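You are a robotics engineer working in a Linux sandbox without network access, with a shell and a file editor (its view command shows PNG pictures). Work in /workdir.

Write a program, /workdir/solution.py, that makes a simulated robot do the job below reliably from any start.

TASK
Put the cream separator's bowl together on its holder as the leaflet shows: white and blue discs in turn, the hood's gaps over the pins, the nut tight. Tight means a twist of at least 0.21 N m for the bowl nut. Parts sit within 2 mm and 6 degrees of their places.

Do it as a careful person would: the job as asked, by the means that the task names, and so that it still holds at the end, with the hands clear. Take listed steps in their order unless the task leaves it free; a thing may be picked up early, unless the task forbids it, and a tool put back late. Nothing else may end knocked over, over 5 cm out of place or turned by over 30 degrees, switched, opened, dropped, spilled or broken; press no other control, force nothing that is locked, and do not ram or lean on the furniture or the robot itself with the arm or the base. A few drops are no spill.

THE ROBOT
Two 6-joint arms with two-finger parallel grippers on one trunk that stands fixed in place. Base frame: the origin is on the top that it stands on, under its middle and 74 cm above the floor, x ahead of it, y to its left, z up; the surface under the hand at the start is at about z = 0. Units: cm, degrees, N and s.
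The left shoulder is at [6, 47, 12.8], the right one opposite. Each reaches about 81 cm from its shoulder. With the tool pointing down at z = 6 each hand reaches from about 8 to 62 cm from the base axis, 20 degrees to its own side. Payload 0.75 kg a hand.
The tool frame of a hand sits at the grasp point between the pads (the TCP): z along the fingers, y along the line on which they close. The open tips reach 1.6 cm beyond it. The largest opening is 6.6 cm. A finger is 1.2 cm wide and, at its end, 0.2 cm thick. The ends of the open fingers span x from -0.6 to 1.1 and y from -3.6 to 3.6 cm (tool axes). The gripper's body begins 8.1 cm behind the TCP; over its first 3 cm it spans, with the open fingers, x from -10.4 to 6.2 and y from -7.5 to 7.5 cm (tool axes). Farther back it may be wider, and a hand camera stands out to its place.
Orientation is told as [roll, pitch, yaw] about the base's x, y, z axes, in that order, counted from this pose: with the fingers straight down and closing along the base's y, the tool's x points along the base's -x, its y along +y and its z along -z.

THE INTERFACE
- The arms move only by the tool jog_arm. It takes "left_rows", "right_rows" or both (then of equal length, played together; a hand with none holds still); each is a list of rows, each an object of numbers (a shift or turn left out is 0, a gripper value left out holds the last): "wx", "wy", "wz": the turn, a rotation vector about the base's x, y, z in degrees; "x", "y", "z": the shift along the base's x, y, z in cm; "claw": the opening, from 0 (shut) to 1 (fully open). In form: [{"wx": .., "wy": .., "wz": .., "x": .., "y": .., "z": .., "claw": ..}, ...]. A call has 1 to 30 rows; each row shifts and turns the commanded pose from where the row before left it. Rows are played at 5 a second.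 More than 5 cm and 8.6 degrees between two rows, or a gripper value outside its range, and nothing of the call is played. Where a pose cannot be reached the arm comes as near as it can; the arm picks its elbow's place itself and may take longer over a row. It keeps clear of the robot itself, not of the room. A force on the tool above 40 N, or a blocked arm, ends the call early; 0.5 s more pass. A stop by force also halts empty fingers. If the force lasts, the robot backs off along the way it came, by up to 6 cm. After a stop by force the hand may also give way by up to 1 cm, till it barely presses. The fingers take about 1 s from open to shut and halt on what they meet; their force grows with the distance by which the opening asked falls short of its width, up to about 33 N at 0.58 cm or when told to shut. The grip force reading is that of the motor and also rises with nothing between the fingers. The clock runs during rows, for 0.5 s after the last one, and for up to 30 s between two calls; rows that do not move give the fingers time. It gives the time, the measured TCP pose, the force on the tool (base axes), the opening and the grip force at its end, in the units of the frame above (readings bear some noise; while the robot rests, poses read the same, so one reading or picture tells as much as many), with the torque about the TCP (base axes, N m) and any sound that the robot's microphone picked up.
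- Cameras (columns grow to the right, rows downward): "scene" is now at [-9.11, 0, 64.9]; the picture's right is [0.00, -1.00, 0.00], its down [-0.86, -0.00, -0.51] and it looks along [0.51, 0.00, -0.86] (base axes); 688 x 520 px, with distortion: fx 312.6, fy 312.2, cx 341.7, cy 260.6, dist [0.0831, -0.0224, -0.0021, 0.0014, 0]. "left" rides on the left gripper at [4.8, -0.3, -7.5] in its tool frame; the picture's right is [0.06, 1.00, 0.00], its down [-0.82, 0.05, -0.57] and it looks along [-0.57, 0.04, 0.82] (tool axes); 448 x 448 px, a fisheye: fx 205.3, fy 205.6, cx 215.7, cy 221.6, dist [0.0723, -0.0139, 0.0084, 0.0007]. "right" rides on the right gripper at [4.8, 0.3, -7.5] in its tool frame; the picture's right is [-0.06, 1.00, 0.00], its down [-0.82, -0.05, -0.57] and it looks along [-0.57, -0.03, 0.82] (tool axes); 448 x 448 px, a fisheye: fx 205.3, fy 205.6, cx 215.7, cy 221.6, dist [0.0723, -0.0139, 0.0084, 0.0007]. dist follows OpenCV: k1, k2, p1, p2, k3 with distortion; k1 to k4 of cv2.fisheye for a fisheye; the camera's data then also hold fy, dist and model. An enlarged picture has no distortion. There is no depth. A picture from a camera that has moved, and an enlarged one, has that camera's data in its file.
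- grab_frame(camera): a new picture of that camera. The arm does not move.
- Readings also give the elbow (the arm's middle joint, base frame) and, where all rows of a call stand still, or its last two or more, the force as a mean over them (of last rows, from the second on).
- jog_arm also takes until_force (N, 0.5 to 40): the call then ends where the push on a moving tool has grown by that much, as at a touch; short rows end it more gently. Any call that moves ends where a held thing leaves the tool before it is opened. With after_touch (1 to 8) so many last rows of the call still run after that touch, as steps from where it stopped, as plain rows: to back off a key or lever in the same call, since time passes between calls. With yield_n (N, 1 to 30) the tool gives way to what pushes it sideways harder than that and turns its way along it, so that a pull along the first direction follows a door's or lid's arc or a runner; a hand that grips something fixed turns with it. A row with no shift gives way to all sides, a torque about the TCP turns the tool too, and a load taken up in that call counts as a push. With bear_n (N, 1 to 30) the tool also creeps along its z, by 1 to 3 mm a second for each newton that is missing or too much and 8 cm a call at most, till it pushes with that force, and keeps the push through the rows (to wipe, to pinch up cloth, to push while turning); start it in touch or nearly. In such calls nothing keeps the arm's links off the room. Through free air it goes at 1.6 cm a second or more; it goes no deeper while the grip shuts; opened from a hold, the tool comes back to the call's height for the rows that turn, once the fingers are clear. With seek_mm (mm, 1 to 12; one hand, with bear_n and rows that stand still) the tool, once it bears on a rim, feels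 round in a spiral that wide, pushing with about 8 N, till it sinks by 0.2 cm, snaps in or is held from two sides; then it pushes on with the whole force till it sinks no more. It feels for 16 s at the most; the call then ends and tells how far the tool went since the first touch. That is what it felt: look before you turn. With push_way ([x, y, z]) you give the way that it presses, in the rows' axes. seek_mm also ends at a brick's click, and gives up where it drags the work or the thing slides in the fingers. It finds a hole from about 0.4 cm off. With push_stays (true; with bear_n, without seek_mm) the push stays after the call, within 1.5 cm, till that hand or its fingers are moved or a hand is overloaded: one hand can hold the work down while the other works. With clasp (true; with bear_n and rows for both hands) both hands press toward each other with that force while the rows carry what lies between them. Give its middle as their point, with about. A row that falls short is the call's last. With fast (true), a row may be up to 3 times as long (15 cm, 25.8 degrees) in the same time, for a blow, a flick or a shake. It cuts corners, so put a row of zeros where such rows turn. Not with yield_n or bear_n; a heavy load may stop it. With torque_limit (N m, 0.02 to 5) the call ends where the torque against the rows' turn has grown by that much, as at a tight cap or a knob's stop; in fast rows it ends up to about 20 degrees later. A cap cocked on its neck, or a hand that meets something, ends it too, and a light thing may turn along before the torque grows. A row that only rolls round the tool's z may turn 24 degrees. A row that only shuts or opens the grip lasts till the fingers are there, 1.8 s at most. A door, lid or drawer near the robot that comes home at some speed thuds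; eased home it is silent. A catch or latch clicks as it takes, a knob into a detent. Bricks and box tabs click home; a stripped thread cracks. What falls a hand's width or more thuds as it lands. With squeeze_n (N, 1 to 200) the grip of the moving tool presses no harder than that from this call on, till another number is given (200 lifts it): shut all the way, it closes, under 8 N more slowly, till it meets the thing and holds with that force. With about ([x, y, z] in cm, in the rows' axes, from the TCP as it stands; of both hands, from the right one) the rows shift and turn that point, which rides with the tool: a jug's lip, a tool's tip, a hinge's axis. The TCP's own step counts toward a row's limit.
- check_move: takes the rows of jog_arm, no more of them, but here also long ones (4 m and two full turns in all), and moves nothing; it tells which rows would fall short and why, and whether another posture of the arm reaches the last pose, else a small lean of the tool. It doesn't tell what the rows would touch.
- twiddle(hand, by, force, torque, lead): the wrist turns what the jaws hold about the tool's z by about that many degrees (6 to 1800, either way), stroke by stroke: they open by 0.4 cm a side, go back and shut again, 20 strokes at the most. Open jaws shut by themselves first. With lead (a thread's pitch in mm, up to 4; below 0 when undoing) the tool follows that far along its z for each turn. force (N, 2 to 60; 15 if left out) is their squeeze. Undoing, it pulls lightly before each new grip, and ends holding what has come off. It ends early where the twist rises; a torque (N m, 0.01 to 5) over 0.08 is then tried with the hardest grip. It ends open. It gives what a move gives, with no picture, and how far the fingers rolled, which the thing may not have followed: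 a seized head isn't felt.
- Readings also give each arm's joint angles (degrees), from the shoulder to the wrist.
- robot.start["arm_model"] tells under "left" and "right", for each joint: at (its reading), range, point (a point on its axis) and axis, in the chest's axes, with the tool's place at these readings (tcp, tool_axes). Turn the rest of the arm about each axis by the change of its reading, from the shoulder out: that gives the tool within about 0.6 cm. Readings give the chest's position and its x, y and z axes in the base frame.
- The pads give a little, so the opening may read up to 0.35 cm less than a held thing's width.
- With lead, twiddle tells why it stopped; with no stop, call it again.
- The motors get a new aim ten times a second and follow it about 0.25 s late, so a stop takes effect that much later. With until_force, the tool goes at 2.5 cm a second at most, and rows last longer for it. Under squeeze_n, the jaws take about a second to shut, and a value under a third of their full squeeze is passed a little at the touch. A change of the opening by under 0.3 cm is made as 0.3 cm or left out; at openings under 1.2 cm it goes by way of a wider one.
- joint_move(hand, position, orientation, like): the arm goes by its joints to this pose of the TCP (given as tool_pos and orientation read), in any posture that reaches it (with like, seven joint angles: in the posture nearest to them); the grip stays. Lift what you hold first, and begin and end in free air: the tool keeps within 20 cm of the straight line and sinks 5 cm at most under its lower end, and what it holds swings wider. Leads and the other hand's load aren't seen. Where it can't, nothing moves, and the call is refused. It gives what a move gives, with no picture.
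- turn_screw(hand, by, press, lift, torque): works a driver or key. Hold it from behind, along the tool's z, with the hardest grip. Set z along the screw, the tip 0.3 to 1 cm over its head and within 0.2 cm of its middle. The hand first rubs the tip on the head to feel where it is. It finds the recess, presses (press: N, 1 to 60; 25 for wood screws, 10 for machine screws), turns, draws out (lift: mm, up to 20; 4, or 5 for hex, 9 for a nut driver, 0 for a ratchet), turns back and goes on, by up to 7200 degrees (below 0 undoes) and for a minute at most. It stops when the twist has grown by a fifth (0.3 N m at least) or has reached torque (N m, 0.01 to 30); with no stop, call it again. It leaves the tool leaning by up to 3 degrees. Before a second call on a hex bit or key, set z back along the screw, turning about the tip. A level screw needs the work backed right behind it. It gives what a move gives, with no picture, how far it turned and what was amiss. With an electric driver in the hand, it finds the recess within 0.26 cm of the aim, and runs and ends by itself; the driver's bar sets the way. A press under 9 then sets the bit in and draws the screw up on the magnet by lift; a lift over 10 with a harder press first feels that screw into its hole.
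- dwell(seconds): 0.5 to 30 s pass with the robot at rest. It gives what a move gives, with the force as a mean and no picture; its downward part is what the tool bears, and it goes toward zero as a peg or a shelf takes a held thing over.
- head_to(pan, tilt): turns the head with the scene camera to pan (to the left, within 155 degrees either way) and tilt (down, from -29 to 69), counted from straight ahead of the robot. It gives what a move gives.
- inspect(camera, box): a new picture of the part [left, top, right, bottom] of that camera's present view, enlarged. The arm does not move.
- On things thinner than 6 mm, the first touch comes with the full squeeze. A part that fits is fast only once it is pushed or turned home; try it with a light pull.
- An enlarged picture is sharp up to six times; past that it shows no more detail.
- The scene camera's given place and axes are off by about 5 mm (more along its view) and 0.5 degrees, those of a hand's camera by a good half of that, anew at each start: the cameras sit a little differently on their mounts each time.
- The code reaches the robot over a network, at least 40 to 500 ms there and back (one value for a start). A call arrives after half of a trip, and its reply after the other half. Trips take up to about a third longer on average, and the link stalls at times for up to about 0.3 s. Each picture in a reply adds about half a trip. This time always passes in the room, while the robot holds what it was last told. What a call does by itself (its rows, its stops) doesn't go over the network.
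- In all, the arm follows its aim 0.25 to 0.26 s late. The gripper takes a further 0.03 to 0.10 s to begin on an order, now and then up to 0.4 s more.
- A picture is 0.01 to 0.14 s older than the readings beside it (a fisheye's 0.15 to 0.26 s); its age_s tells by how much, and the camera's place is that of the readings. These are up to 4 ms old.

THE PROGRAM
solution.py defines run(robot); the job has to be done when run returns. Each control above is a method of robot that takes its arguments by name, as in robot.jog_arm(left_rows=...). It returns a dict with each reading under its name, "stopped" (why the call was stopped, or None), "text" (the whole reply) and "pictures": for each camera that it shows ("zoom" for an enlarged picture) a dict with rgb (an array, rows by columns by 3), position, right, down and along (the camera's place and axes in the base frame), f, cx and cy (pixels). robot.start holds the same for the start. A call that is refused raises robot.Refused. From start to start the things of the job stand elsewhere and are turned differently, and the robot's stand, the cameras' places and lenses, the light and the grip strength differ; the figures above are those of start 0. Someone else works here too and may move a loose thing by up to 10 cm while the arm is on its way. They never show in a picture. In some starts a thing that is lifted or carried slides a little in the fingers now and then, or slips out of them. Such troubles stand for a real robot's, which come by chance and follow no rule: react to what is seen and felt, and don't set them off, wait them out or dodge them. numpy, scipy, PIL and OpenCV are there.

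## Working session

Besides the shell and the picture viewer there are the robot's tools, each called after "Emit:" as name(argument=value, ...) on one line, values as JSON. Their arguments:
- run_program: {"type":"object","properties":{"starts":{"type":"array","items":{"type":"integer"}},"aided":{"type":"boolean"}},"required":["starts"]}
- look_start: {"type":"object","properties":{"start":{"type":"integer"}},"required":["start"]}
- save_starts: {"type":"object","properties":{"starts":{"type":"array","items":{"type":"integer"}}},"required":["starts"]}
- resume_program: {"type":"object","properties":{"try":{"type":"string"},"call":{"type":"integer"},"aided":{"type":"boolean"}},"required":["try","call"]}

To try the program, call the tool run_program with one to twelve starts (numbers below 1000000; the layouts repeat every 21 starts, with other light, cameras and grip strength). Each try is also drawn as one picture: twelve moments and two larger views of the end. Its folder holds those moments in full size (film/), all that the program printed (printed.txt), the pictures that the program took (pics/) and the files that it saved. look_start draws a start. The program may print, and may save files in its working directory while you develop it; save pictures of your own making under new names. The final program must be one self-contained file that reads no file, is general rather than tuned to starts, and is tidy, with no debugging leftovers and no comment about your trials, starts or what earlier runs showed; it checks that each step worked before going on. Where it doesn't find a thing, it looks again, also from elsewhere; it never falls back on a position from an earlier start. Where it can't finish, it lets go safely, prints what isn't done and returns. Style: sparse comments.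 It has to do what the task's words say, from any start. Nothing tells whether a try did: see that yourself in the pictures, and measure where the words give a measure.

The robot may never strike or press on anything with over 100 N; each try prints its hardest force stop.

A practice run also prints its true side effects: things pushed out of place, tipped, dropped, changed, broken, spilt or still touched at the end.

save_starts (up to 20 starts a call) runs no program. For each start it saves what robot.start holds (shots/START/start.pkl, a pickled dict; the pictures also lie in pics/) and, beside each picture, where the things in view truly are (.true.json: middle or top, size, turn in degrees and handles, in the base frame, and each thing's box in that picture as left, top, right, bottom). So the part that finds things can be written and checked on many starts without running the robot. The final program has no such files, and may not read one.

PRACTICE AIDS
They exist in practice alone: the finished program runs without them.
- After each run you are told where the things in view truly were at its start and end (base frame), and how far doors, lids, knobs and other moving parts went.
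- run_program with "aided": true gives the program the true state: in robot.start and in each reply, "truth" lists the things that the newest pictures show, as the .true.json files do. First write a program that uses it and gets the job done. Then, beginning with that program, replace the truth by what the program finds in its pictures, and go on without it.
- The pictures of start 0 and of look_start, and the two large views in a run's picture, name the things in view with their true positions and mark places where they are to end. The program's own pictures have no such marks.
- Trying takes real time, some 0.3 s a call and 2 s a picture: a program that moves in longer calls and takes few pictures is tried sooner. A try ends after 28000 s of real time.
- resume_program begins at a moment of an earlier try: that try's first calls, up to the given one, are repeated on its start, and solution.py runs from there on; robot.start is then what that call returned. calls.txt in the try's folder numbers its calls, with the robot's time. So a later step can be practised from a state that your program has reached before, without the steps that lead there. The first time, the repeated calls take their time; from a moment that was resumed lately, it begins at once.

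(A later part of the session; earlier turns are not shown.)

```bash
cd /workdir && cat src/d_arm.py src/e_room.py
```

```text
# -------------------------------------------------------------------- arms

JOINTS = [0, 1, 3, 4, 5, 6]
DOWN = np.diag([-1.0, 1.0, -1.0])
FULL_OPENING = 6.6
TIP = 1.6
ARM_LENGTH = 60.6
FOREARM_BALLS = np.array([(0, 0, -z, 3) for z in range(0, 31, 5)])
# How far each joint trails its command, in degrees: always, and per cm of the hand's lever.
FRICTION = np.array([0.22, 0.1, 0.42, 0.09, 0.08, 0.2])
LOAD_FRICTION = np.array([0, 0.013, 0, 0, 0, 0])
LOAD_SAG = np.array([0, 0.025, 0.023, 0, 0, 0])


class Trouble(Exception):
    """A step did not work."""


def heading(yaw, lean=0.0):
    """The tool pointing down and leaning toward yaw by so many degrees, its camera behind."""
    return rot(UP * yaw) @ rot([0, -rad(lean), 0]) @ DOWN


def raised(T, height):
    return frame(T[:3, :3], T[:3, 3] + UP * height)


def row(step):
    values = zip(("wx", "wy", "wz", "x", "y", "z"), np.r_[deg(step[:3]), step[3:]])
    return {key: float(value) for key, value in values if abs(value) > 1e-6} or {"z": 0.0}


def eased(length, step):
    """Shares of a way, row by row, that start and end gently."""
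    t = np.linspace(0, 1, int(np.ceil(1.5 * length / step + 1.5)) + 1)[1:]
    return t * t * (3 - 2 * t)


class Arm:
    """An arm that is moved by true poses; it learns its friction and its readings' error."""

    def __init__(self, robot, side):
        self.robot, self.side = robot, side
        start, model = robot.start, robot.start["arm_model"][side]
        chest = frame(np.array(start["chest axes"]).T, start["chest position"])
        self.axes = unit(np.array(model["axis"])[JOINTS] @ chest[:3, :3].T)
        self.points = apply(chest, np.array(model["point"])[JOINTS])
        self.shoulder = self.points[1]
        self.zero = np.array(model["at"])[JOINTS]
        self.first = self.pose_in(start)
        self.read(start)
        self.sag, self.friction = np.zeros(6), FRICTION.copy()
        self.command = self.forward(self.q + 0.7 * self.band(self.q)[0])[0]
        self.offset = self.usual_offset = np.zeros(6)
        self.held, self.wide = None, FULL_OPENING
        self.mount = self.find_mount(View(start["pictures"][side]))

    def pose_in(self, reply):
        turn = Rotation.from_euler("xyz", reply[self.side + "_orientation"], degrees=True)
        return frame(turn.as_matrix() @ DOWN, reply[self.side + "_tool_pos"])

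    def read(self, reply):
        angles = np.array(reply[self.side + "_joint angles"])[JOINTS]
        self.q = self.inverse(self.pose_in(reply), angles)
        self.opening = reply[self.side + "_opening"]
        self.reply = reply

    def find_mount(self, view):
        """The camera's pose in the tool's frame, from the fingertips' edges."""
        view.T = inv(self.first) @ view.T
        tips = Body(fingers(self.opening)[1], np.eye(4), np.zeros(6))
        shift_camera(view, [tips], [], shifts(0.6, 0.06, 0.6, 0.15), 0.7)
        fit(view, [tips], spread(0.2, 0.2, 0.25, 0.25), reaches=(3, 2, 2, 1.5))
        return view.T

    def forward(self, q):
        T, axes, points = np.eye(4), [], []
        for axis, point, angle in zip(self.axes, self.points, rad(q - self.zero)):
            axes.append(T[:3, :3] @ axis)
            points.append(apply(T, point))
            R = rot(axis * angle)
            T = T @ frame(R, point - R @ point)
        T = T @ self.first
        return T, rad(np.c_[axes, np.cross(axes, T[:3, 3] - np.array(points))].T)

    def inverse(self, T, q):
        for _ in range(25):
            F, J = self.forward(q)
            step = np.linalg.solve(J.T @ J + 1e-9 * np.eye(6), J.T @ gap(T, F))
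            q = q + step / max(1, abs(step).max() / 25)
            if abs(step).max() < 0.01:
                break
        return q

    @property
    def T(self):
        return self.forward(self.q + self.offset)[0]

    def seen_at(self, T):
        self.offset = self.inverse(T, self.q) - self.q

    def bearing(self, p):
        return np.arctan2(p[1] - self.shoulder[1], p[0] - self.shoulder[0])

    def wrist(self, T):
        """From shoulder to wrist at this pose of the tool."""
        return apply(T @ inv(self.first), self.points[4]) - self.shoulder

    def stretch(self, T):
        """How far the wrist is from the shoulder by the elbow's reading."""
        return norm(self.wrist(T)) + 0.18 * self.usual_offset[2]

    def forearm(self, T):
        """The wrist's frame at this pose of the tool, with z from the elbow to the wrist."""
        wrist = self.wrist(T)
        rise = np.arcsin(unit(wrist)[2]) - np.arccos(min(norm(wrist) / ARM_LENGTH, 1))
        return frame(swing(UP, unit(wrist * (1, 1, 0)) * np.cos(rise) + UP * np.sin(rise)), self.shoulder + wrist)

    def wrist_angles(self, T):
        """How far the wrist is bent and rolled, in degrees."""
        x, y, z = self.forearm(T)[:3, 2] @ T[:3, :3]
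        return deg(np.arccos(z)), deg(abs(np.arctan2(y, -x)))

    def twist(self, T):
        return wrap(yaw_of(T[:3, :3] @ DOWN) - self.bearing(T[:3, 3]))

    def strain(self, T):
        """How awkward a pose is for the arm; in the hundreds where it is out of reach."""
        stretch, (bend, roll) = self.stretch(T), self.wrist_angles(T)
        return ((roll / 70) ** 2 + 0.5 * max(stretch - 54, 0) ** 2 + 0.02 * max(bend - 105, 30 - bend, 0) ** 2
                + 500 * (stretch > 59.2 or roll > 160 or bend > 122))

    def balls(self):
        balls = hand_balls(max(self.opening, 3))
        if self.held:
            load = apply(self.held.T, rings(self.held.kind.profile, 8))
            balls = np.r_[balls, np.c_[load, np.full(len(load), 0.2)]]
        return balls

    # Ways are lists of true poses, one for each row.

    def line(self, A, B, step=2.0):
        d = gap(B, A)
        length = max(norm(d[3:]), deg(norm(d[:3])) * step / 6)
        return [nudged(A, d * s) for s in eased(length, step)] if length > 1e-3 else [B]

    def arc(self, A, B, step=3.5):
        """The way round the shoulder."""
        ends = []
        for T in (A, B):
            bearing, twist = self.bearing(T[:3, 3]), self.twist(T)
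            lean = rotvec(rot(-UP * (bearing + twist)) @ T[:3, :3] @ DOWN)
            ends.append(np.r_[bearing, twist, lean, norm((T[:3, 3] - self.shoulder)[:2]), T[2, 3]])
        a, d = ends[0], ends[1] - ends[0]
        length = norm([d[0] * max(ends[0][5], ends[1][5]), d[5], d[6]])
        turn = deg(max(norm([d[0] + d[1], *d[2:5]]), abs(d[1])))
        way = []
        for s in eased(max(length, turn * step / 7.5), step):
            bearing, twist, *lean, radius, z = a + d * s
            p = self.shoulder[:2] + radius * np.array([np.cos(bearing), np.sin(bearing)])
            way.append(frame(rot(UP * (bearing + twist)) @ rot(lean) @ DOWN, (*p, z)))
        return way

    def band(self, q):
        """The middle and half the width of the band of commands that leave the joints at q."""
        T, J = self.forward(q)
        lever = deg(J[5] - 12 * np.cross(J[:3].T, T[:3, 2])[:, 2])
        return self.sag + LOAD_SAG * lever, self.friction + LOAD_FRICTION * abs(lever)

    def commands_for(self, way):
        """Commands that lead the joints by their friction, the joints' last aim and their last directions."""
        q, commands = self.q, []
        middle, half = self.band(q)
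        lead = np.clip((self.inverse(self.command, q) - q - middle) / half, -1, 1)
        for T in way:
            aim = self.inverse(T, q + self.offset) - self.offset
            middle, half = self.band(aim)
            lead = np.clip(lead + 15 * (aim - q) / half, -1, 1)
            q = aim
            commands.append(self.forward(q + middle + lead * half)[0])
        return commands, q, lead

    def idle(self):
        """The command that leaves the arm where it is, pressing on nothing."""
        return self.forward(self.q + self.band(self.q)[0])[0]

    def reaches(self, way):
        """Whether the robot's own limits allow this way."""
        commands = self.commands_for(way[:-4:len(way) // 26 + 1] + way[-4:])[0]
        rows = [row(gap(B, A)) for A, B in zip([self.command, *commands], commands)]
        try:
            return "fall short" not in self.robot.check_move(**{self.side + "_rows": rows})["text"]
        except self.robot.Refused:
            return False

    def play(self, commands, opening=None, **options):
        """Goes through these commands; tells whether they all ran in full."""
        whole = True
        while commands:
            rows, command = [], self.command
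            while commands and len(rows) < 30:
                step = gap(commands[0], command)
                parts = int(max(norm(step[3:]) / 4.9, deg(norm(step[:3])) / 8.5)) + 1
                rows.append(row(step / parts))
                command, commands = nudged(command, step / parts), commands[parts == 1:]
            if opening is not None:
                rows[0]["claw"], opening = opening / FULL_OPENING, None
            try:
                self.read(self.robot.jog_arm(**{self.side + "_rows": rows}, **options))
            except self.robot.Refused as refusal:
                raise Trouble(f"a move was refused: {refusal}")
            self.command = command
            if self.reply["stopped"]:
                self.command = self.pose_in(self.reply)
                return False
            if "out of reach" in self.reply["text"]:
                self.command, whole = self.idle(), False
        return whole

    def follow(self, way, free=True, opening=None):
        commands, aim, lead = self.commands_for(way)
        if self.play(commands + commands[-1:], opening) and free and norm(self.reply[self.side + "_wrist_force"]) < 18:
            miss = np.clip(aim - self.q, -2, 2) * abs(lead)
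            self.sag = np.clip(self.sag + np.where(abs(miss) > 0.5, 0.7, 0.45) * miss, -3, 3)
            self.friction = np.clip(self.friction + 0.12 * np.clip(miss, -0.3, 0.3) * lead, 0.03, 1)
        if self.reply["stopped"]:
            raise Trouble(f"the {self.side} arm was stopped: {self.reply['stopped']}")

    def move(self, T, step=2.0, free=True):
        self.follow(self.line(self.T, T, step), free)

    def settle(self, T, within=0.06, tries=4, height=1.0):
        for _ in range(tries):
            if self.distance(T, height) < within:
                break
            self.move(T)

    def distance(self, T, height=1.0):
        """How far the tool is from a pose; height is the weight of the vertical part."""
        return norm(gap(T, self.T) * (6, 6, 6, 1, 1, height))

    def relax(self):
        self.play([self.idle()])

    def roll(self, angle, step=8.4, **options):
        """Rolls about the tool's z by so many degrees; tells whether it got there."""
        angles = np.linspace(0, rad(angle), int(abs(angle) / step) + 2)[1:]
        return self.play([self.command @ upright((0, 0, 0), a) for a in angles], **options)

    def claw(self, opening, force=None):
        self.play([self.command] * 2, opening, **({"squeeze_n": force} if force else {}))

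    # The hand's camera.

    def view(self, picture):
        view = View(picture)
        view.T, view.hand = self.T @ self.mount, inv(self.mount)
        return view

    def picture(self):
        return self.view(self.robot.grab_frame(camera=self.side)["pictures"][self.side])

    def enlarged(self, view, points, margin=12):
        uv = view.project(points)
        middle, half = (uv.min(0) + uv.max(0)) / 2, max(np.ptp(uv, axis=0).max() / 2 + margin, 38)
        size = view.rgb.shape[0]
        half = min(half, size / 2)
        corner = np.clip(middle - half, 0, size - 2 * half)
        box = [int(v) for v in (*corner, *(corner + 2 * half))]
        return self.view(self.robot.inspect(camera=self.side, box=box)["pictures"]["zoom"])

    def cover(self):
        return Body(fingers(self.opening)[0], np.eye(4), np.zeros(6), held=True)


# -------------------------------------------------------------------- room

ORDER = ["base", "ring", "cone"] + ["white disc", "blue disc"] * 4 + ["white disc", "top disc", "hood", "nut"]
SPINDLE_TOP, STEP_TOP = 12.0, 3.5
# Where each part rests at first (height, tilts to try) and the likeness that leaves no doubt about it.
RESTS = {"base": (0, (0, 11, 22), 0.52), "ring": (1.3, (0,), 0.68), "cone": (0, (0, 11, 22), 0.6),
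         "white disc": (2, (0,), 0.8), "blue disc": (2, (0,), 0.6), "top disc": (2, (0,), 0.6),
         "hood": (0, (0, 11), 0.6), "nut": (0, (0,), 0.62)}
# The tilts that a fallen part may have.
LEANING, TOPPLED, OVERTURNED = (0, 11, 22, 33, 44), (88, 98, 108, 118), (136, 147, 158, 169, 180)
FALLS = {"ring": [LEANING], "nut": [LEANING[:3]], "white disc": [LEANING, OVERTURNED],
         "blue disc": [LEANING, OVERTURNED], "top disc": [LEANING, TOPPLED, OVERTURNED]}


def block(T, low, high, radius=0.0, x=0.0, y=0.0):
    """An obstacle: a prism along T's z whose plan is a rectangle grown by a radius."""
    return inv(T @ frame(p=UP * (low + high) / 2)), np.array([x, y, (high - low) / 2]), radius


def rod(a, b, radius, x=0.0):
    return block(frame(swing(UP, unit(b - a)), a), 0, norm(b - a) + radius, radius, x)


def clearance(blocks, poses, balls):
    """How far the balls, carried to each of the poses, stay from the blocks."""
    poses = np.array(poses)
    P = balls[:, :3] @ poses[:, :3, :3].transpose(0, 2, 1) + poses[:, None, :3, 3]
    least = np.full(P.shape[:2], np.inf)
    for back, half, radius in blocks:
        x, y, z = np.moveaxis(abs(apply(back, P)) - half, 2, 0)
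        plan = np.hypot(np.maximum(x, 0), np.maximum(y, 0)) + np.minimum(np.maximum(x, y), 0) - radius
        least = np.minimum(least, np.hypot(np.maximum(plan, 0), np.maximum(z, 0)) + np.minimum(np.maximum(plan, z), 0))
    return least - balls[:, 3]


class Room:
    """What stands on the bench, as far as the cameras have shown it."""

    def __init__(self, robot, arms):
        self.robot, self.arms = robot, arms
        self.holder = self.machine = self.leaflet = None
        self.boards, self.ring_rest, self.parts, self.stack, self.blanks, self.fallen = [], [], [], [], [], set()

    def enlarged(self, whole, points):
        uv = whole.project(points)
        box = np.clip(np.r_[uv.min(0), uv.max(0)], 0, whole.rgb.shape[1::-1] * 2)
        if min(box[2:] - box[:2]) < 40:
            return whole
        return View(self.robot.inspect(camera="scene", box=[int(v) for v in box])["pictures"]["zoom"])

    def survey(self, pan=0):
        """Looks over the bench with the head's camera."""
        self.robot.head_to(pan=pan, tilt=54)
        whole = View(self.robot.grab_frame(camera="scene")["pictures"]["scene"])
        views = [self.enlarged(whole, grid(xs, ys, (0, 8)))
                 for xs in ((-4, 29), (24, 60)) for ys in ((-70, -20), (-24, 24), (20, 70))]
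        if self.holder is None:
            self.holder = next((b for b in find(views, HOLDER_KIND) if b.support > 0.5), None)
            if self.holder is None:
                return
            self.holder.T, self.holder.sigma = upright(self.holder.p * (1, 1, 0), yaw_of(self.holder.T)), np.zeros(6)
        self.machine = self.machine or self.find_machine(whole)
        self.leaflet = self.leaflet or self.find_leaflet(whole)
        for kind in KINDS.values():
            self.find_parts(views, kind)
        if len(self.boards) < 2 and not self.stack:
            self.boards = [b for b in map(self.find_board, (1, -1)) if b]

    def missing(self, kind):
        """How many parts of this kind are neither in the bowl nor surely seen."""
        have = self.stack + [arm.held for arm in self.arms if arm.held] + [b for b in self.parts if b.sure]
        return ORDER.count(kind.name) - sum(b.kind is kind for b in have)

    def known(self, kind, without=None):
        """The parts whose places one of this kind cannot share; a ring may lie over any loose one."""
        return self.stack + [b for b in self.parts if b.sure and b is not without and kind.shape is not RING]

    def search(self, views, kind, count, covers, without=None):
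        """The parts of a kind that these views show, apart from those known; a fallen one may lie anyhow."""
        rests, known = [RESTS[kind.name][:2]], self.known(kind, without)
        if kind in self.fallen:
            rests += itertools.product((0, 1.2), FALLS.get(kind.name, [LEANING, TOPPLED]))
        found = [b for rest in rests for b in find(views, kind, *rest, count, known, [*covers, *self.stack])]
        return sorted(found, key=lambda b: -b.support)

    def find_parts(self, views, kind, covers=()):
        """Adds the missing parts of a kind, doubtful ones too, where these views show them best."""
        count = self.missing(kind)
        if count <= 0:
            return
        found = self.search(views, kind, count + len(self.blanks), covers)
        for body in found:
            blanks = [tried for k, p, tried in self.blanks if k is kind and norm((p - body.p)[:2]) < 3]
            body.support -= 0.2 * len(blanks)
            body.sure, body.tried = body.support > RESTS[kind.name][2], list(blanks[-1]) if blanks else []
        doubtful = [b for b in self.parts if b.kind is kind and not b.sure]
        known, best = self.known(kind), []
        for body in sorted(found + doubtful, key=lambda b: -b.support):
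            if body.support > 0.25 and all(norm((body.p - b.p)[:2]) > 3 for b in known + best):
                best.append(body)
        self.parts = [b for b in self.parts if b not in doubtful] + best[:count]

    def forget(self, part, place):
        self.parts.remove(part)
        self.blanks.append((part.kind, place, part.tried))

    def pegs(self):
        return [p for b in self.boards for p in apply(b.T, pegs(np.sign(b.p[1] - self.holder.p[1])))]

    def astray(self, part):
        return part.kind in self.fallen and all(norm((p - part.p)[:2]) > 1.5 for p in self.pegs())

    def off_axis(self, p):
        return norm((p - self.holder.p)[:2])

    def find_board(self, side):
        discs = np.array([b.p[:2] for b in self.parts if "disc" in b.kind.name and b.sure
                          and side * (b.p[1] - self.holder.p[1]) > 0])
        if len(discs) < 4:
            return None

        def misses(T):
            offsets = discs[:, None] - apply(T, pegs(side))[:, :2]
            return offsets[np.arange(len(discs)), norm(offsets, axis=2).argmin(1)]
        poses = [upright((*disc, 2) - rot(UP * yaw) @ peg, yaw)
                 for yaw in rad(np.arange(0, 360, 1.5)) for peg in pegs(side) for disc in discs[:2]]
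        T = min(poses, key=lambda T: (np.minimum(norm(misses(T), axis=1), 2) ** 2).sum())
        T[:2, 3] += np.median(misses(T), axis=0)
        return Body(board(side), T, spread(0, 1.5, 0.3, 0)) if np.median(norm(misses(T), axis=1)) < 0.7 else None

    def find_machine(self, whole):
        machine = next((b for b in find([whole], MACHINE_KIND) if b.support > 0.35), None)
        if machine is None:
            return None
        view = self.enlarged(whole, machine.p + grid((-14, 14), (-14, 14), (0, 20)))
        fit(view, [machine], reaches=(8, 6, 4, 3))

        def spouts(T):
            lines = [ends + side * unit(np.cross(ends[1] - ends[0], ends[0] - view.T[:3, 3]))
                     for ends in apply(T, SPOUTS) for side in (0.95, -0.95)]
            X, D, _ = view.outline(Body(Shape([], lines=lines), np.eye(4)), [machine], 2)
            return view.agreement(*view.normals(np.eye(4), X, D), 1).sum() / np.sqrt(len(X) + 30) if len(X) else 0
        machine.T = max((upright(machine.p * (1, 1, 0), yaw) for yaw in rad(np.arange(0, 360, 2))), key=spouts)
        return machine

    def find_leaflet(self, whole):
        best, steps = (0.5, None), grid([0], [0], [0], span(14, 0.5), span(28, 0.5), [0])
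        for yaw in rad(np.arange(-130, -49, 4)):
            leaflet = Body(LEAFLET, upright(self.holder.p + (25, 0, 0), yaw), spread(0, 3, 1, 0.1))
            scores = scan(whole, *edge_points(whole, [leaflet], [], 100), leaflet.p, steps, 1.5)
            if scores.max() > best[0]:
                leaflet.T = nudged(leaflet.T, steps[scores.argmax()])
                best = scores.max(), leaflet
        if best[1]:
            fit(whole, [best[1]])
        return best[1]

    def blocks(self, without=None):
        """The obstacles, the bench first; those known only from afar are grown by their doubt."""
        mast = frame(p=(-1, 0, 0))
        out = [block(mast, -9, -0.5, 200), block(mast, 0, 70, 4.5), block(mast, 0, 2, 7)]
        for arm in self.arms:
            foot = frame(p=arm.shoulder * (1, 1, 0))
            out += [block(foot, 0, 1.5, 10.5), block(foot, 0, 6, 7), block(foot, 0, 16, 5)]
        if self.holder:
            out.append(block(self.holder.T, 0, 1, 0, 5.2, 3.6))
        if self.machine:
            T = self.machine.T
            out += [block(T, 0, 3, 9.2), block(T, 0, 12, 7), block(T, 11, 20, 8.4), block(T, 23.5, 35, 12.5)]
            out += [rod(a, b, 2.2) for a, b in apply(T, SPOUTS)]
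        if self.leaflet:
            T = self.leaflet.T
            out += [block(T @ frame(rot([-0.497, 0, 0])), 0, 31, 1.2, 21), block(T @ frame(p=(0, 11, 0)), 0, 2, 0, 21, 9)]
        out += [block(b.T, 0, 0.9, 0, 13.8, 9) for b in self.boards]
        out += [block(frame(p=p), -2, 2.5, 1.1) for p in self.pegs() if not without or norm((p - without.p)[:2]) > 1.5]
        in_bowl = without and self.stack and self.off_axis(without.p) < 3
        for body in self.parts + ([] if in_bowl else self.stack):
            if body is not without:
                profile = body.kind.profile
                out += [block(body.T, z0, z1, max(r0, r1)) for (r0, z0), (r1, z1) in zip(profile, profile[1:])]
        return out + [block(self.holder.T, 0, SPINDLE_TOP + 0.5, 0.7)] * bool(in_bowl)

    def route(self, arm, B, anyhow=False):
        """The best way to a pose, over and around the obstacles; with anyhow, even one that is not quite free."""
        A, balls, blocks = arm.T, arm.balls(), self.blocks()

        def via(T, height, back):
            inward = (arm.shoulder - T[:3, 3]) * (1, 1, 0)
            rise = max(0, height - (apply(T, balls[:, :3])[:, 2] - balls[:, 3]).min())
            return frame(T[:3, :3], T[:3, 3] + UP * rise + unit(inward) * np.clip(norm(inward) - 22, 0, back))
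        ways = [arm.arc(A, B)] if norm((A - B)[:3, 3]) < 6 else []
        for height, out, into in grid((8.5, 14.5, 21), (0, 7, 18), (0, 7, 18)):
            A1, B1 = via(A, height, out), via(B, height, into)
            ways.append(arm.line(A, A1, 2.5) + arm.arc(A1, B1) + arm.line(B1, B, 2.5))
        ends = clearance(blocks, [A, B], balls).min(0)
        wanted, least = np.minimum(ends, 3), np.minimum(ends - 0.6, 0.3)
        rated = []
        for way in ways:
            room = clearance(blocks, way, balls)
            steps = norm(np.diff([T[:3, 3] for T in [A, *way]], axis=0), axis=1) + 0.3
            cost = 0.1 * len(way) + steps @ (np.maximum(wanted - room, 0) ** 2).max(1)
            cost += max(0, max(map(arm.stretch, way)) - max(58, arm.stretch(A), arm.stretch(B))) * 10
            rated.append((cost, (room > least).all(), way))
        rated.sort(key=lambda r: r[0])
        for _, free, way in rated:
            if free and clearance(blocks, [arm.forearm(T) for T in way], FOREARM_BALLS).min() > 0:
                return way
        if anyhow:
            return rated[0][2]
        raise Trouble(f"no free way for the {arm.side} arm")
```

```bash
cd /workdir && sed -n 1,330p src/f_job.py
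```

```text
# --------------------------------------------------------------------- job

STEEP = 0.55
# How far the tool can lean to set a part down, and the tilt from which that part still comes to rest upright.
LEAN_RANGE, RIGHTING_TILT = (-65, 80), 63


def approach(T):
    """Where the hand comes to a part from: along its axis, or from above if it lies on its side."""
    return T[:3, 2] * np.sign(T[2, 2]) if abs(T[2, 2]) > STEEP else UP


def righting(in_hand):
    """The tool's lean that brings a held part most nearly upright, and the tilt that then remains."""
    needed = deg(np.arctan2(-in_hand[0, 2], -in_hand[2, 2]))
    lean = np.clip(needed, *LEAN_RANGE)
    return lean, needed - lean


class Grip:
    """How a part is held and set down.

    The pads meet it at a height on its axis, depth behind the tips, and show its width.
    Its foot is lined up at each of the stops, and let go at end over its seat if it lags by less than slack.
    Each of the tries is a turn about its grip, in the holder's axes, with which it is offered to the seat.
    """

    def __init__(self, height, depth, lean, opening, force, width, stops, end, shut=0.0, slack=0.45, tries=((0, 0, 0),)):
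        self.height, self.depth, self.lean, self.opening, self.shut = height, depth, lean, opening, shut
        self.force, self.width, self.stops, self.end, self.slack = force, width, stops, end, slack
        self.tries = [(0, 0, 0), *tries]

    def pose(self, T, yaw, lean):
        R = swing(UP, approach(T)) @ heading(yaw, lean)
        return frame(R, apply(T, UP * self.height) - R @ (np.clip(lean / 60, 0, 0.24), 0, TIP - self.depth))

    def across(self):
        """The grip for the same part when it lies on its side."""
        return Grip(self.height + 0.55, 0.6, -15, self.opening, self.force, self.width, self.stops, self.end)


OFF_A_PEG = Grip(0.12, 0.5, 20, 6.6, 12, 5.9, [12.4], 0.6)
OFF_THE_BENCH = Grip(0.12, 0.16, 0, 6.6, 12, 5.9, [12.4], 0.5)
FEELING = [(0, 0, 0), (0, 1.5, 0), (0, -1.5, 0), (1.5, 0, 0), (-1.5, 0, 0), (0, 0, 6), (0, 0, -6)]
GRIPS = {"base": Grip(5, 0.1, 15, 3.5, 200, 1.3, [3.2], -0.4, tries=FEELING),
         "ring": Grip(0.2, 0.18, 0, 4.4, 8, 5.4, [12.8, 4.9], 0.4, shut=6.0),
         "cone": Grip(3.6, 0.1, 20, 4.5, 15, 2.0, [12.4], 0.0),
         "white disc": OFF_A_PEG, "blue disc": OFF_A_PEG,
         "top disc": Grip(2.5, 0.1, 20, 5, 15, 2.77, [12.4], 0.3),
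         "hood": Grip(6.15, 0.1, 20, 5.5, 200, 3.62, [12.4, 5.5], -0.5, slack=0.27, tries=FEELING),
         "nut": Grip(0.45, 0.1, 0, 4.8, 20, 2.97, [12.5], -0.5)}
# The height of each part's foot in the bowl; the nut's before it is turned.
SEATS = [1.4, 3.2, 3.5] + [3.6 + 0.34 * k for k in range(9)] + [6.7, 3.6, 11.65]
NUT_HOME = 10.8
KEYED = ("base", "hood")


class Job:
    def __init__(self, robot):
        self.arms = [Arm(robot, side) for side in ("left", "right")]
        self.room = Room(robot, self.arms)
        self.arm, self.taken, self.released = self.arms[0], None, None

    # Getting about.

    @staticmethod
    def home(arm, bearing=None):
        bearing = rad(20) * np.sign(arm.shoulder[1]) if bearing is None else bearing
        return frame(heading(bearing), (*(arm.shoulder[:2] + 24 * np.array([np.cos(bearing), np.sin(bearing)])), 24))

    def nearest(self, p):
        """The arm that reaches a place from straight above with most ease."""
        return min(self.arms, key=lambda arm: arm.stretch(frame(DOWN, p)))

    def withdraw(self, arm):
        """Parks an arm before anything is known of the room: straight back first, then aside."""
        self.arm, back = arm, self.home(arm, arm.bearing(arm.T[:3, 3]))
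        arm.follow(arm.arc(arm.T, back) + arm.arc(back, self.home(arm)))

    def park(self, arm):
        if arm.distance(self.home(arm)) > 5:
            arm.offset = arm.usual_offset
            arm.follow(self.room.route(arm, self.home(arm), anyhow=True))

    def travel(self, arm, T, opening=None):
        if arm is not self.arm:
            self.park(self.arm)
        self.arm, arm.offset, arm.wide = arm, arm.usual_offset, opening or arm.wide
        arm.follow(self.room.route(arm, T), opening=opening)
        if arm.distance(T) > 4:
            raise Trouble(f"the {arm.side} arm fell short of its aim")

    def rise(self, arm):
        """Lifts the hand and its load straight up till they are clear of what they stood in."""
        balls, T = arm.balls(), arm.T
        low = (apply(T, balls[:, :3])[:, 2] - balls[:, 3]).min()
        clear = SPINDLE_TOP + 0.8 if self.room.holder and self.room.off_axis(T[:3, 3]) < 8 else min(low + 4, 8)
        if clear > low + 0.3:
            arm.move(raised(T, clear - low))

    # Looking.

    def survey(self):
        room = self.room
        for pan in (0, 25, -25):
            if not (room.holder and room.machine and room.leaflet and len(room.boards) == 2):
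                room.survey(pan)
        if room.holder is None:
            raise Trouble("the holder is not to be seen")
        room.ring_rest = [block(b.T, -2, 0, 4) for b in room.parts if b.shape is RING]

    def calibrate(self, arm):
        """Learns how far the arm's readings are off, from a look at the holder and the boards."""
        room = self.room
        for lean, height in ((20, 14), (12, 17), (28, 16)):
            self.travel(arm, frame(heading(arm.bearing(room.holder.p), lean), room.holder.p + UP * height))
            view, cover = arm.picture(), [arm.cover()]
            marks = [Body(HOLDER, room.holder.T, spread(0, 1, 0, 0))] + [b.copy() for b in room.boards]
            turns = grid(*[span(rad(8), rad(0.6))] * 2, span(rad(6), rad(2)), [0], [0], [0])
            shift_camera(view, marks, marks + cover, turns, 1.5)
            fit(view, marks, spread(3, 3, 2, 2), cover, (8, 6, 5, 4))
            shift_camera(view, marks, marks + cover, shifts(1, 0.1, 0.4))
            fit(view, marks, spread(1.5, 1.5, 1, 1), cover)
            if all(b.support > 0.6 for b in marks if b.seen > 30) and marks[0].seen > 30:
                arm.seen_at(view.T @ view.hand)
                arm.usual_offset = arm.offset
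                room.holder.T, room.boards = marks[0].T, marks[1:]
                return
            if marks[0].support > 0.7:
                room.boards = [b for b, mark in zip(room.boards, marks[1:]) if mark.support > 0.4 or mark.seen <= 30]
        raise Trouble(f"the {arm.side} hand's camera does not make out the holder")

    @staticmethod
    def follow_part(view, part, others, reach):
        """Fits a part that lies within reach of where it is thought to be; gives its likeness."""
        if reach > 1:
            shift_body(view, part, others, shifts(reach, reach / 16, 1.2), 2.0)
        shift_body(view, part, others, shifts(min(reach, 0.8), 0.06, 0.4, 0.2))
        fit(view, [part], None, others)
        return likeness(view, part, others)

    @staticmethod
    def look_closer(arm, view, part, others, turn):
        """Fits a part in an enlarged picture, trying turns of up to so many degrees either way."""
        view = arm.enlarged(view, apply(view.place(part), part.kind.bulk))
        fit(view, [part], None, others, (6, 4))
        turn_body(view, part, others, span(min(rad(turn), part.kind.period / 2), rad(1)))
        fit(view, [part], None, others, (4, 3, 2, 2))

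    def sight(self, arm, part, reach):
        """Looks at a loose part from the hand, and around for it if it does not show well there."""
        room, view, before = self.room, arm.picture(), part.p.copy()
        others = [arm.cover()] + [b for b in room.parts + room.stack if b is not part and norm((b.p - part.p)[:2]) < 12]
        part.sigma = spread(2, 3, 0.6, 0.5)
        score = self.follow_part(view, part, others, reach)
        if score < 0.55 or (reach > 1 and room.astray(part)):
            for body in room.search([view], part.kind, 1, others[:1], part):
                if body.support > max(score, 0.45):
                    part.T, score = body.T, body.support
        if score < 0.4:
            room.forget(part, before)
            raise Trouble(f"the {part.kind.name} is not where it was seen")
        part.sure = True
        if reach > 1 and part.kind.period:
            self.look_closer(arm, view, part, others, 90)

    def check_hold(self, arm, view, others, turn=0):
        """Finds how the held part sits in the fingers now."""
        held = arm.held
        if abs(arm.opening - held.grip.width) > 0.5:
            raise Trouble(f"the {held.kind.name} has left the fingers")
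        others, slid = [arm.cover(), *others], held.copy()
        score = self.follow_part(view, held, others, 0.4)
        if score < 0.55:
            tool, T = view.T @ view.hand, view.place(slid)
            moves = grid(span(rad(20), rad(2)), span(1, 0.1), span(1, 0.1))
            turns, lever = moves[:, :1] * tool[:3, 1], T[:3, 3] - apply(tool, UP * TIP)
            steps = np.c_[turns, Rotation.from_rotvec(turns).apply(lever) - lever + moves[:, 1:] @ tool[:3, ::2].T]
            shift_body(view, slid, others, steps)
            better = self.follow_part(view, slid, others, 0.2)
            if better > score:
                held.T, score = slid.T, better
        if score < 0.3:
            raise Trouble(f"the {held.kind.name} does not show in the fingers")
        if turn and held.kind.period:
            self.look_closer(arm, view, held, others, turn)

    def watch(self, arm, part=None, turn=0):
        """Looks at the bowl and corrects the arm's pose and the held part's by it; gives the view and what is in it."""
        arm.offset = arm.usual_offset
        view, marks = arm.picture(), [b.copy() for b in (self.room.holder, *self.room.stack)]
        cover = [b for b in (arm.cover(), arm.held, part) if b]
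        for reach in (0, 0.8, 2) if arm.held else (0.8, 2):
            view.T = arm.T @ arm.mount
            if reach:
                shift_camera(view, marks, marks + cover, shifts(reach, reach / 16, 0.4 * reach, 0.2 * reach), reach)
            fit(view, marks, spread(0.1, 0.1, 0.05, 0.05) * (2 if reach else 1), cover, (3, 2, 2, 1.5))
            if sum(b.seen * (b.support - 0.4) for b in marks) > 0:
                break
        else:
            raise Trouble("the bowl does not look as it should")
        arm.seen_at(view.T @ view.hand)
        if arm.held:
            self.check_hold(arm, view, marks, turn)
        return view, marks + cover

    def locate(self, kind):
        """A loose part of this kind; looks again, and from elsewhere, till one is surely seen."""
        room = self.room
        sweep = [(arm, bearing, radius) for radius in (26, 44) for bearing in (-25, 20, 65) for arm in self.arms]
        for place in (0, 25, -25, *sweep, None):
            parts = [b for b in room.parts if b.kind is kind and (b.sure or place is None)]
            if parts:
                return min(parts, key=lambda b: norm(b.p - self.arm.shoulder) + 2 * room.off_axis(b.p) + 50 * len(b.tried)
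                           + 99 * ((b.p - room.holder.p)[1] * self.arm.shoulder[1] < 0) - 300 * (room.off_axis(b.p) < 8))
            if isinstance(place, int):
                self.park(self.arm)
                room.survey(place)
            elif place:
                arm, bearing = place[0], rad(place[1]) * -np.sign(place[0].shoulder[1])
                p = arm.shoulder[:2] + place[2] * np.array([np.cos(bearing), np.sin(bearing)])
                T = frame(heading(bearing, -10), (*p, 19))
                if abs(p[1]) < 62 and clearance(room.blocks(), [T], arm.balls()).min() > 3 and self.within_reach(arm, [T]):
                    self.travel(arm, T, FULL_OPENING)
                    room.find_parts([arm.picture()], kind, [arm.cover()])
        raise Trouble(f"no {kind.name} is to be seen")

    # Taking a part.

    def goal(self, kind, in_hand, z, yaw):
        """The tool's pose that has a part upright over the holder, with the hand turned about to yaw."""
        seat = upright((*self.room.holder.p[:2], z), yaw_of((self.room.stack or [self.room.holder])[0].T))
        turn = wrap(yaw - yaw_of((seat @ inv(in_hand))[:3, :3] @ DOWN))
        return seat @ upright((0, 0, 0), np.pi * round(turn / np.pi) if kind.name in KEYED else turn) @ inv(in_hand)

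    def grip_for(self, part):
        grip = GRIPS[part.kind.name]
        if part.T[2, 2] <= STEEP:
            return OFF_A_PEG if part.T[2, 2] < -STEEP else grip.across()
        return OFF_THE_BENCH if part.shape is DISC and self.room.astray(part) else grip

    def over(self, part, G, less=0.0):
        """The pose over a part from which the open fingers come down to G."""
        grip, floor = self.grip_for(part), SPINDLE_TOP + 1 if self.room.off_axis(part.p) < 6 else 5.6
        height = max(part.kind.height + 1.5, 3.5, floor - part.p[2]) - grip.height + grip.depth
        return frame(G[:3, :3], G[:3, 3] + approach(part.T) * ((height if part.T[2, 2] > STEEP else 4.5) - less))

    def choose_grip(self, part, habit):
        """The arm, yaw and lean that take a part with room to spare and can set it down, too."""
        room, grip, kind = self.room, self.grip_for(part), part.kind
        yaws = yaw_of(part.T) + rad(np.arange(30, 390, 60)) if kind.shape is NUT else rad(np.arange(0, 360, 10))
        leans = [lean for lean in range(grip.lean - 30, 21 if kind.shape is RING else 41, 10) if lean >= -15]
        standing, choices, poses, costs = part.T[2, 2] > STEEP, [], [], []
        if not standing:
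            leans = range(-45, 46, 15)
        if abs(part.T[2, 2]) <= STEEP:
            yaws = np.arctan2(part.T[1, 2], part.T[0, 2]) + np.array([0, np.pi])

        def alike(a, b):
            return a[0] is b[0] and abs(wrap(a[1] - b[1])) < rad(25) and abs(a[2] - b[2]) <= 10
        for arm, yaw, lean in itertools.product(self.arms, yaws, leans):
            G = grip.pose(part.T, yaw, lean)
            way = self.over(part, G), self.over(part, G, 1.5), G
            cost, in_hand = max(arm.strain(way[0]), arm.strain(G)) + 0.3 * (arm is not self.arm), inv(G) @ part.T
            if cost < 500:
                if standing:
                    cost += arm.strain(self.goal(kind, in_hand, grip.stops[0] + 1, arm.bearing(room.holder.p)))
                    cost += ((lean - grip.lean) / 8) ** 2
                else:
                    cost += (lean / 30) ** 2 + (righting(in_hand)[1] / 12) ** 2
                cost += 2 * sum(alike((arm, yaw, lean), choice) for choice in part.tried)
                choices.append((arm, yaw, lean))
                poses.append(way)
                costs.append(cost + habit * min(arm.distance(way[0]), 6))
        if choices:
            balls = hand_balls(grip.opening)
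            free = clearance(room.blocks(part), np.concatenate(poses), balls).reshape(len(poses), 3, -1).min(1)
            costs += 6 * np.maximum(np.minimum(balls[:, 3], 2) - free, 0).max(1) ** 2 + 500 * (free.min(1) < -1)
        for _ in range(80):
            if not choices or costs.min() > 500:
                break
            best = costs.argmin()
            if self.within_reach(choices[best][0], poses[best]):
                return choices[best]
            costs += [1.5 * alike(choice, choices[best]) for choice in choices]
            costs[best] = np.inf
        room.forget(part, part.p)
        raise Trouble(f"the {kind.name} lies out of reach")

    def within_reach(self, arm, way):
        inward = unit((arm.shoulder - way[-1][:3, 3]) * (1, 1, 0))
        try:
            return arm.reaches([*self.room.route(arm, way[0]), *way, nudged(way[-1], np.r_[0, 0, 0, 0.5 * inward])])
        except Trouble:
            return False

    def pick(self, part):
        kind, in_bowl = part.kind, self.room.off_axis(part.p) < 5
        for look in range(6):
            arm, yaw, lean = self.choose_grip(part, 0.3 * look ** 2)
            part.tried.append((arm, yaw, lean))
            grip = self.grip_for(part)
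            ready = self.over(part, grip.pose(part.T, yaw, lean))
            if look and arm.distance(ready) < 2:
                break
            self.travel(arm, ready, grip.opening)
            self.sight(arm, part, 2.5)
            part.tried.pop()
        else:
            raise Trouble(f"the hand does not come to rest over the {kind.name}")
        arm.settle(self.over(part, grip.pose(part.T, yaw, lean), 0.5), 0.12)
        arm.move(grip.pose(part.T, yaw, lean))
        self.sight(arm, part, 0.8)
        G = grip.pose(part.T, yaw, lean)
        if arm.distance(G) < 1.6:
            arm.settle(G, 0.1, 3)
        if arm.distance(G) > 0.6:
            raise Trouble(f"the fingers do not come round the {kind.name}")
        arm.claw(grip.shut, grip.force)
        if abs(arm.opening - grip.width) > 0.45:
            if in_bowl:
                self.room.parts.remove(part)
                self.released = part
            raise Trouble(f"the fingers missed the {kind.name}")
        self.room.parts.remove(part)
        arm.held = Body(kind.shape, inv(arm.T) @ part.T, np.r_[rad([3, 5, 3]), 0.25, 0.2, 0.25], kind, True)
        arm.held.grip, self.taken = grip, self.taken if in_bowl and self.taken else part
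        arm.move(self.over(part, arm.T) if in_bowl else raised(arm.T, 4))
```

```bash
cd /workdir && sed -n 331,620p src/f_job.py
```

```text
        self.check_hold(arm, arm.picture(), [], 20)

    # Putting it on.

    def aim(self, arm, z, offer):
        held, holder = arm.held, self.room.holder
        T = self.goal(held.kind, held.T, z, yaw_of(arm.T[:3, :3] @ DOWN))
        if arm.strain(T) > 500:
            raise Trouble(f"the {held.kind.name} has slid too far in the fingers")
        pivot = raised(holder.T, z + held.grip.height)
        return pivot @ frame(rot(rad(offer))) @ inv(pivot) @ T

    def align(self, arm, z, within, offer=(0, 0, 0)):
        for look in range(5):
            self.watch(arm, turn=12 if look == 0 else 0)
            T = self.aim(arm, z, offer)
            if norm(gap(T, arm.T) * (4, 4, 4, 1, 1, 0.3)) < 1.3 * within:
                return
            arm.settle(T, within, height=0.3)
        if arm.distance(T) > 0.4:
            raise Trouble(f"the {arm.held.kind.name} does not come over the bowl's middle")

    def lower(self, arm, z, offer=(0, 0, 0)):
        """Lowers the held part toward a height; gives the height that its foot is then seen at."""
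        T = self.aim(arm, z, offer)
        arm.move(T, np.clip(arm.distance(T) / 5, 0.4, 1.5), free=False)
        self.watch(arm)
        return (arm.T @ arm.held.T)[2, 3]

    def put_on(self, arm):
        room, kind, grip = self.room, arm.held.kind, arm.held.grip
        seat, last = SEATS[len(room.stack)], grip.stops[-1]
        above = self.goal(kind, arm.held.T, grip.stops[0] + 1, arm.bearing(room.holder.p))
        if arm.strain(above) > 500 or self.taken.T[2, 2] <= STEEP:
            self.put_back(arm)
            raise Trouble(f"the {kind.name} needs another grip")
        self.travel(arm, above)
        for stop in grip.stops[:-1]:
            self.align(arm, stop, 0.2 if kind.shape is RING else 0.1)
            if self.lower(arm, last) > last + 0.8:
                raise Trouble(f"the {kind.name} sticks on the way down")
        for count, offer in enumerate(grip.tries):
            self.align(arm, last, 0.07, offer)
            if self.lower(arm, seat + grip.end, offer) < seat + max(grip.end, 0) + grip.slack + 0.04 * count:
                return self.let_go(arm)
            arm.move(self.aim(arm, last, offer), free=False)
        raise Trouble(f"the {kind.name} does not go down to its seat")

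    def let_go(self, arm):
        self.released = Body(arm.held.shape, arm.T @ arm.held.T, kind=arm.held.kind)
        self.open_up(arm)

    def open_up(self, arm):
        arm.held = None
        arm.relax()
        arm.claw(arm.wide)
        self.rise(arm)

    def free_spot(self, arm):
        """The tool's pose that has the held part just over a free spot, upright if it can be, or else on its head."""
        room, balls, (lean, tilt) = self.room, arm.balls(), righting(arm.held.T)
        lean = lean if abs(tilt) < RIGHTING_TILT else wrap(lean + tilt + 180, 360)
        height = 0.4 - (balls[:, :3] @ heading(0, lean)[2] - balls[:, 3]).min()
        spots = grid(np.arange(8, 50, 3), span(42, 3), rad(np.arange(0, 360, 30)))
        poses = [frame(heading(yaw, lean), (x, y, height)) for x, y, yaw in spots]
        poses = [G for G in poses if arm.strain(G) < 20]
        free = clearance(room.blocks()[1:] + room.ring_rest, poses, balls).min(1)
        costs = [arm.strain(G) + 0.05 * norm((G - self.taken.T)[:2, 3]) for G in poses] + np.maximum(5 - free, 0) ** 2
        for best in np.argsort(costs)[:40]:
            if free[best] > 0.5 and self.within_reach(arm, [raised(poses[best], 4), poses[best]]):
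                return poses[best], abs(tilt) < RIGHTING_TILT
        raise Trouble(f"there is no room to set the {arm.held.kind.name} down")

    def put_back(self, arm):
        """Sets the held part down where it was taken from; one that was toppled is stood up on a free spot."""
        part = self.taken
        G, T = part.T @ inv(arm.held.T), part.T
        if min(T[2, 2], -G[2, 2]) <= STEEP or not self.within_reach(arm, [raised(G, 4), G]):
            G, stands = self.free_spot(arm)
            p = apply(G @ arm.held.T, part.kind.middle) * (1, 1, 0)
            T = upright(p) if stands else frame(DOWN, p + UP * part.kind.height)
            self.room.fallen.add(part.kind)
        self.travel(arm, raised(G, 4))
        arm.settle(raised(G, 3), 0.1)
        arm.move(G, 0.8, free=False)
        part.T = T
        self.room.parts.append(part)
        self.open_up(arm)

    @staticmethod
    def see_ring(arm, view, ring, others):
        """Finds a ring that lies round the spindle, and places it as if the base stood right in the holder's middle."""
        holder, base, cover = others
        view, base.sigma = arm.enlarged(view, apply(ring.T, ring.kind.bulk)), spread(0, 1, 0.15, 0)
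        fit(view, [holder, base], spread(0.2, 0.2, 0.12, 0.2), [cover], (10, 8, 6, 4, 3, 2))
        shift_ring(view, ring, others, shifts(2.4, 0.1))
        shift_ring(view, ring, others, shifts(0.12, 0.02))
        ring.support = likeness(view, ring, others)
        ring.T[:2, 3] += (holder.p - base.p)[:2]

    def ease_ring(self, ring):
        """Spreads the fingers inside a ring that rides on the base's step, and so pushes it off into its seat."""
        middle, grip = self.room.holder.p, GRIPS["ring"]
        arm, way = self.nearest(middle), unit((middle - ring.p) * (1, 1, 0))
        R = heading(arm.bearing(middle) + wrap(np.arctan2(way[0], -way[1]) - arm.bearing(middle), np.pi))
        G = frame(R, middle + UP * STEP_TOP - R @ (0.25, 0, TIP))
        self.travel(arm, raised(G, 10), 3)
        arm.settle(raised(G, 9.5), 0.2)
        arm.move(raised(G, 1.5))
        self.watch(arm, ring)
        arm.settle(raised(G, 1.2), 0.1, height=0.3)
        arm.claw(2.2)
        arm.move(raised(G, -0.15), 0.4, free=False)
        G[2, 3] = arm.T[2, 3] + 0.06
        arm.move(G, free=False)
        arm.claw(grip.width)
        arm.move(frame(R, G[:3, 3] + 0.25 * way), free=False)
        arm.claw(grip.opening)
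        self.rise(arm)

    def seated(self, arm, view, part, others, play):
        """Fits a part that ought to be in its seat; tells whether it is."""
        if part.shape is RING:
            self.see_ring(arm, view, part, others)
            return part.support > 0.3 and self.room.off_axis(part.p) < play
        height = part.p[2]
        fit(view, [part], None, others, (3, 2, 2, 1.5))
        shown = likeness(view, part, others) > 0.48
        if shown and part.kind.period:
            self.look_closer(arm, view, part, others, 30 if part.shape is NUT else 10)
            shown = part.support > 0.5
        part.support = likeness(view, part, others)
        return shown and part.p[2] < height + 0.5 and self.room.off_axis(part.p) < 0.4 and tilt_of(part.T) < 5

    def check_seat(self, arm, play=0.14):
        """Takes the part that left the fingers into the bowl if it is seen in its seat, or else looks where it lies."""
        room, kind, yaw = self.room, self.released.kind, yaw_of(self.released.T)
        seat = np.r_[room.holder.p[:2], SEATS[len(room.stack)]]
        if room.off_axis(self.released.p) < 5:
            part = Body(kind.shape, upright(seat, yaw), spread(1.5, 3, 0.15, 0.15), kind)
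            view, others = self.watch(arm, part)
            others.remove(part)
            if self.seated(arm, view, part, others, play):
                part.T, part.sigma = upright(seat, yaw_of(part.T)), spread(0.2, 0.5, 0.03, 0.02)
                room.stack.append(part)
                self.released = None
                return
            if kind.shape is RING and part.support > 0.2 and play < 0.235:
                self.ease_ring(part)
                return self.check_seat(self.arm, play + 0.017)
            for height in np.arange(seat[2] + 0.6, SPINDLE_TOP + 0.5, 1.2):
                body = Body(kind.shape, upright(np.r_[seat[:2], height], yaw), spread(4, 3, 0.4, 0.5), kind)
                self.follow_part(view, body, others, 0.8)
                refine(view, body, others, 10)
                body.support = likeness(view, body, others)
                part = max(part, body, key=lambda b: b.support)
            if part.support > 0.45:
                part.sure, part.tried = True, []
                room.parts.append(part)
        self.released = None
        if room.missing(kind):
            room.fallen.add(kind)
            room.find_parts([arm.picture()], kind, [arm.cover()])
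        if room.missing(kind):
            self.park(arm)
            room.survey()
        raise Trouble(f"the {kind.name} is not in its seat")

    def recover(self):
        """Gets the hand clear after a step that went wrong."""
        arm = self.arm
        if not arm.held:
            return self.open_up(arm)
        arm.relax()
        try:
            self.check_hold(arm, arm.picture(), [])
        except Trouble:
            return self.let_go(arm)
        self.rise(arm)

    def attempt(self, step, *arguments):
        for failures in range(12):
            try:
                if failures:
                    self.recover()
                if failures in (4, 8) and self.arm.held:
                    self.put_back(self.arm)
                return step(*arguments)
            except Trouble as trouble:
                print(f"Setback: {trouble}")
                last = trouble
        raise last

    def add(self, kind):
        if not self.released:
            if not self.arm.held:
                self.pick(self.locate(kind))
            self.put_on(self.arm)
        self.check_seat(self.arm)

    # The nut.

    def see_nut(self, arm, nut, turn):
        nut.sigma = spread(0.5, 4, 0.2, 0.2)
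        view, others = self.watch(arm, nut)
        if self.follow_part(view, nut, others, 0.4) < 0.35:
            raise Trouble("the nut does not show on the spindle")
        if turn:
            self.look_closer(arm, view, nut, others, turn)

    def take_nut(self, arm, nut, force):
        """Brings the open fingers square to the nut's flats, and shuts them."""
        grip = GRIPS["nut"]
        for look in range(4):
            self.see_nut(arm, nut, 30 if look == 0 else 0)
            yaw = yaw_of(arm.T[:3, :3] @ DOWN)
            G = grip.pose(upright(nut.p), yaw + wrap(yaw_of(nut.T) + np.pi / 2 - yaw, np.pi / 3), 0)
            if arm.distance(G) < 0.13:
                break
            if arm.T[2, 3] > G[2, 3] + 1.5:
                arm.settle(raised(G, 1.4), 0.15)
            arm.settle(G, 0.07, 3)
        arm.relax()
        arm.claw(0, force)
        if abs(arm.opening - grip.width) > 0.3:
            raise Trouble("the fingers missed the nut's flats")

    def tighten(self, nut):
        """Runs the nut down stroke by stroke, and pulls it tight with a margin over the wrist's friction."""
        grip, frictions, snug = GRIPS["nut"], [0.1], False
        arm = self.nearest(nut.p)
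        yaw = arm.bearing(nut.p) + rad(120)
        yaw += wrap(yaw_of(nut.T) + np.pi / 2 - yaw, np.pi / 3)
        self.travel(arm, self.over(nut, grip.pose(nut.T, yaw, 0)), grip.opening)
        for _ in range(16):
            self.take_nut(arm, nut, 200 if snug else 15)
            start, tight = deg(arm.twist(arm.T)), False
            if snug:
                for _ in range(20):
                    arm.roll(3, 1)
                    tight = arm.reply[arm.side + "_wrist_torque"][2] > np.median(frictions) + 0.45
                    if tight or arm.opening > grip.width + 0.2:
                        break
                snug = arm.opening > grip.width + 0.2
            else:
                snug = not arm.roll(start + 160, torque_limit=0.1)
                frictions += [] if snug else [abs(arm.reply[arm.side + "_wrist_torque"][2])]
            end = deg(arm.twist(arm.T))
            arm.relax()
            arm.claw(grip.opening)
            nut.T = upright((*self.room.holder.p[:2], max(NUT_HOME, nut.p[2] - 0.15 * (start - end) / 360)),
                            yaw_of(nut.T) - rad(start - end))
            if tight:
                break
            arm.roll(-60 * np.floor(((30 if snug else 150) - end) / 60))
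        else:
            raise Trouble("the nut does not come tight")
        self.rise(arm)
        self.see_nut(arm, nut, 10)
        if nut.p[2] > NUT_HOME + 0.3:
            raise Trouble("the nut is tight but not down on the hood")

    def assemble(self):
        for arm in self.arms[::-1]:
            self.attempt(self.withdraw, arm)
        self.attempt(self.survey)
        for arm in self.arms[::-1]:
            self.attempt(self.calibrate, arm)
        for name in ORDER:
            self.attempt(self.add, KINDS[name])
        self.attempt(self.tighten, self.room.stack.pop())

    def stand_back(self):
        """Leaves nothing in the fingers and the hands clear."""
        if self.arm.held:
            self.put_back(self.arm)
        self.park(self.arm)


def run(robot):
    job = Job(robot)
    try:
        job.assemble()
    except Trouble as trouble:
        print(f"Not done: {', '.join(ORDER[len(job.room.stack):])} ({trouble})")
    try:
        job.attempt(job.stand_back)
    except Trouble as trouble:
        print(f"The hands are not clear: {trouble}")
```

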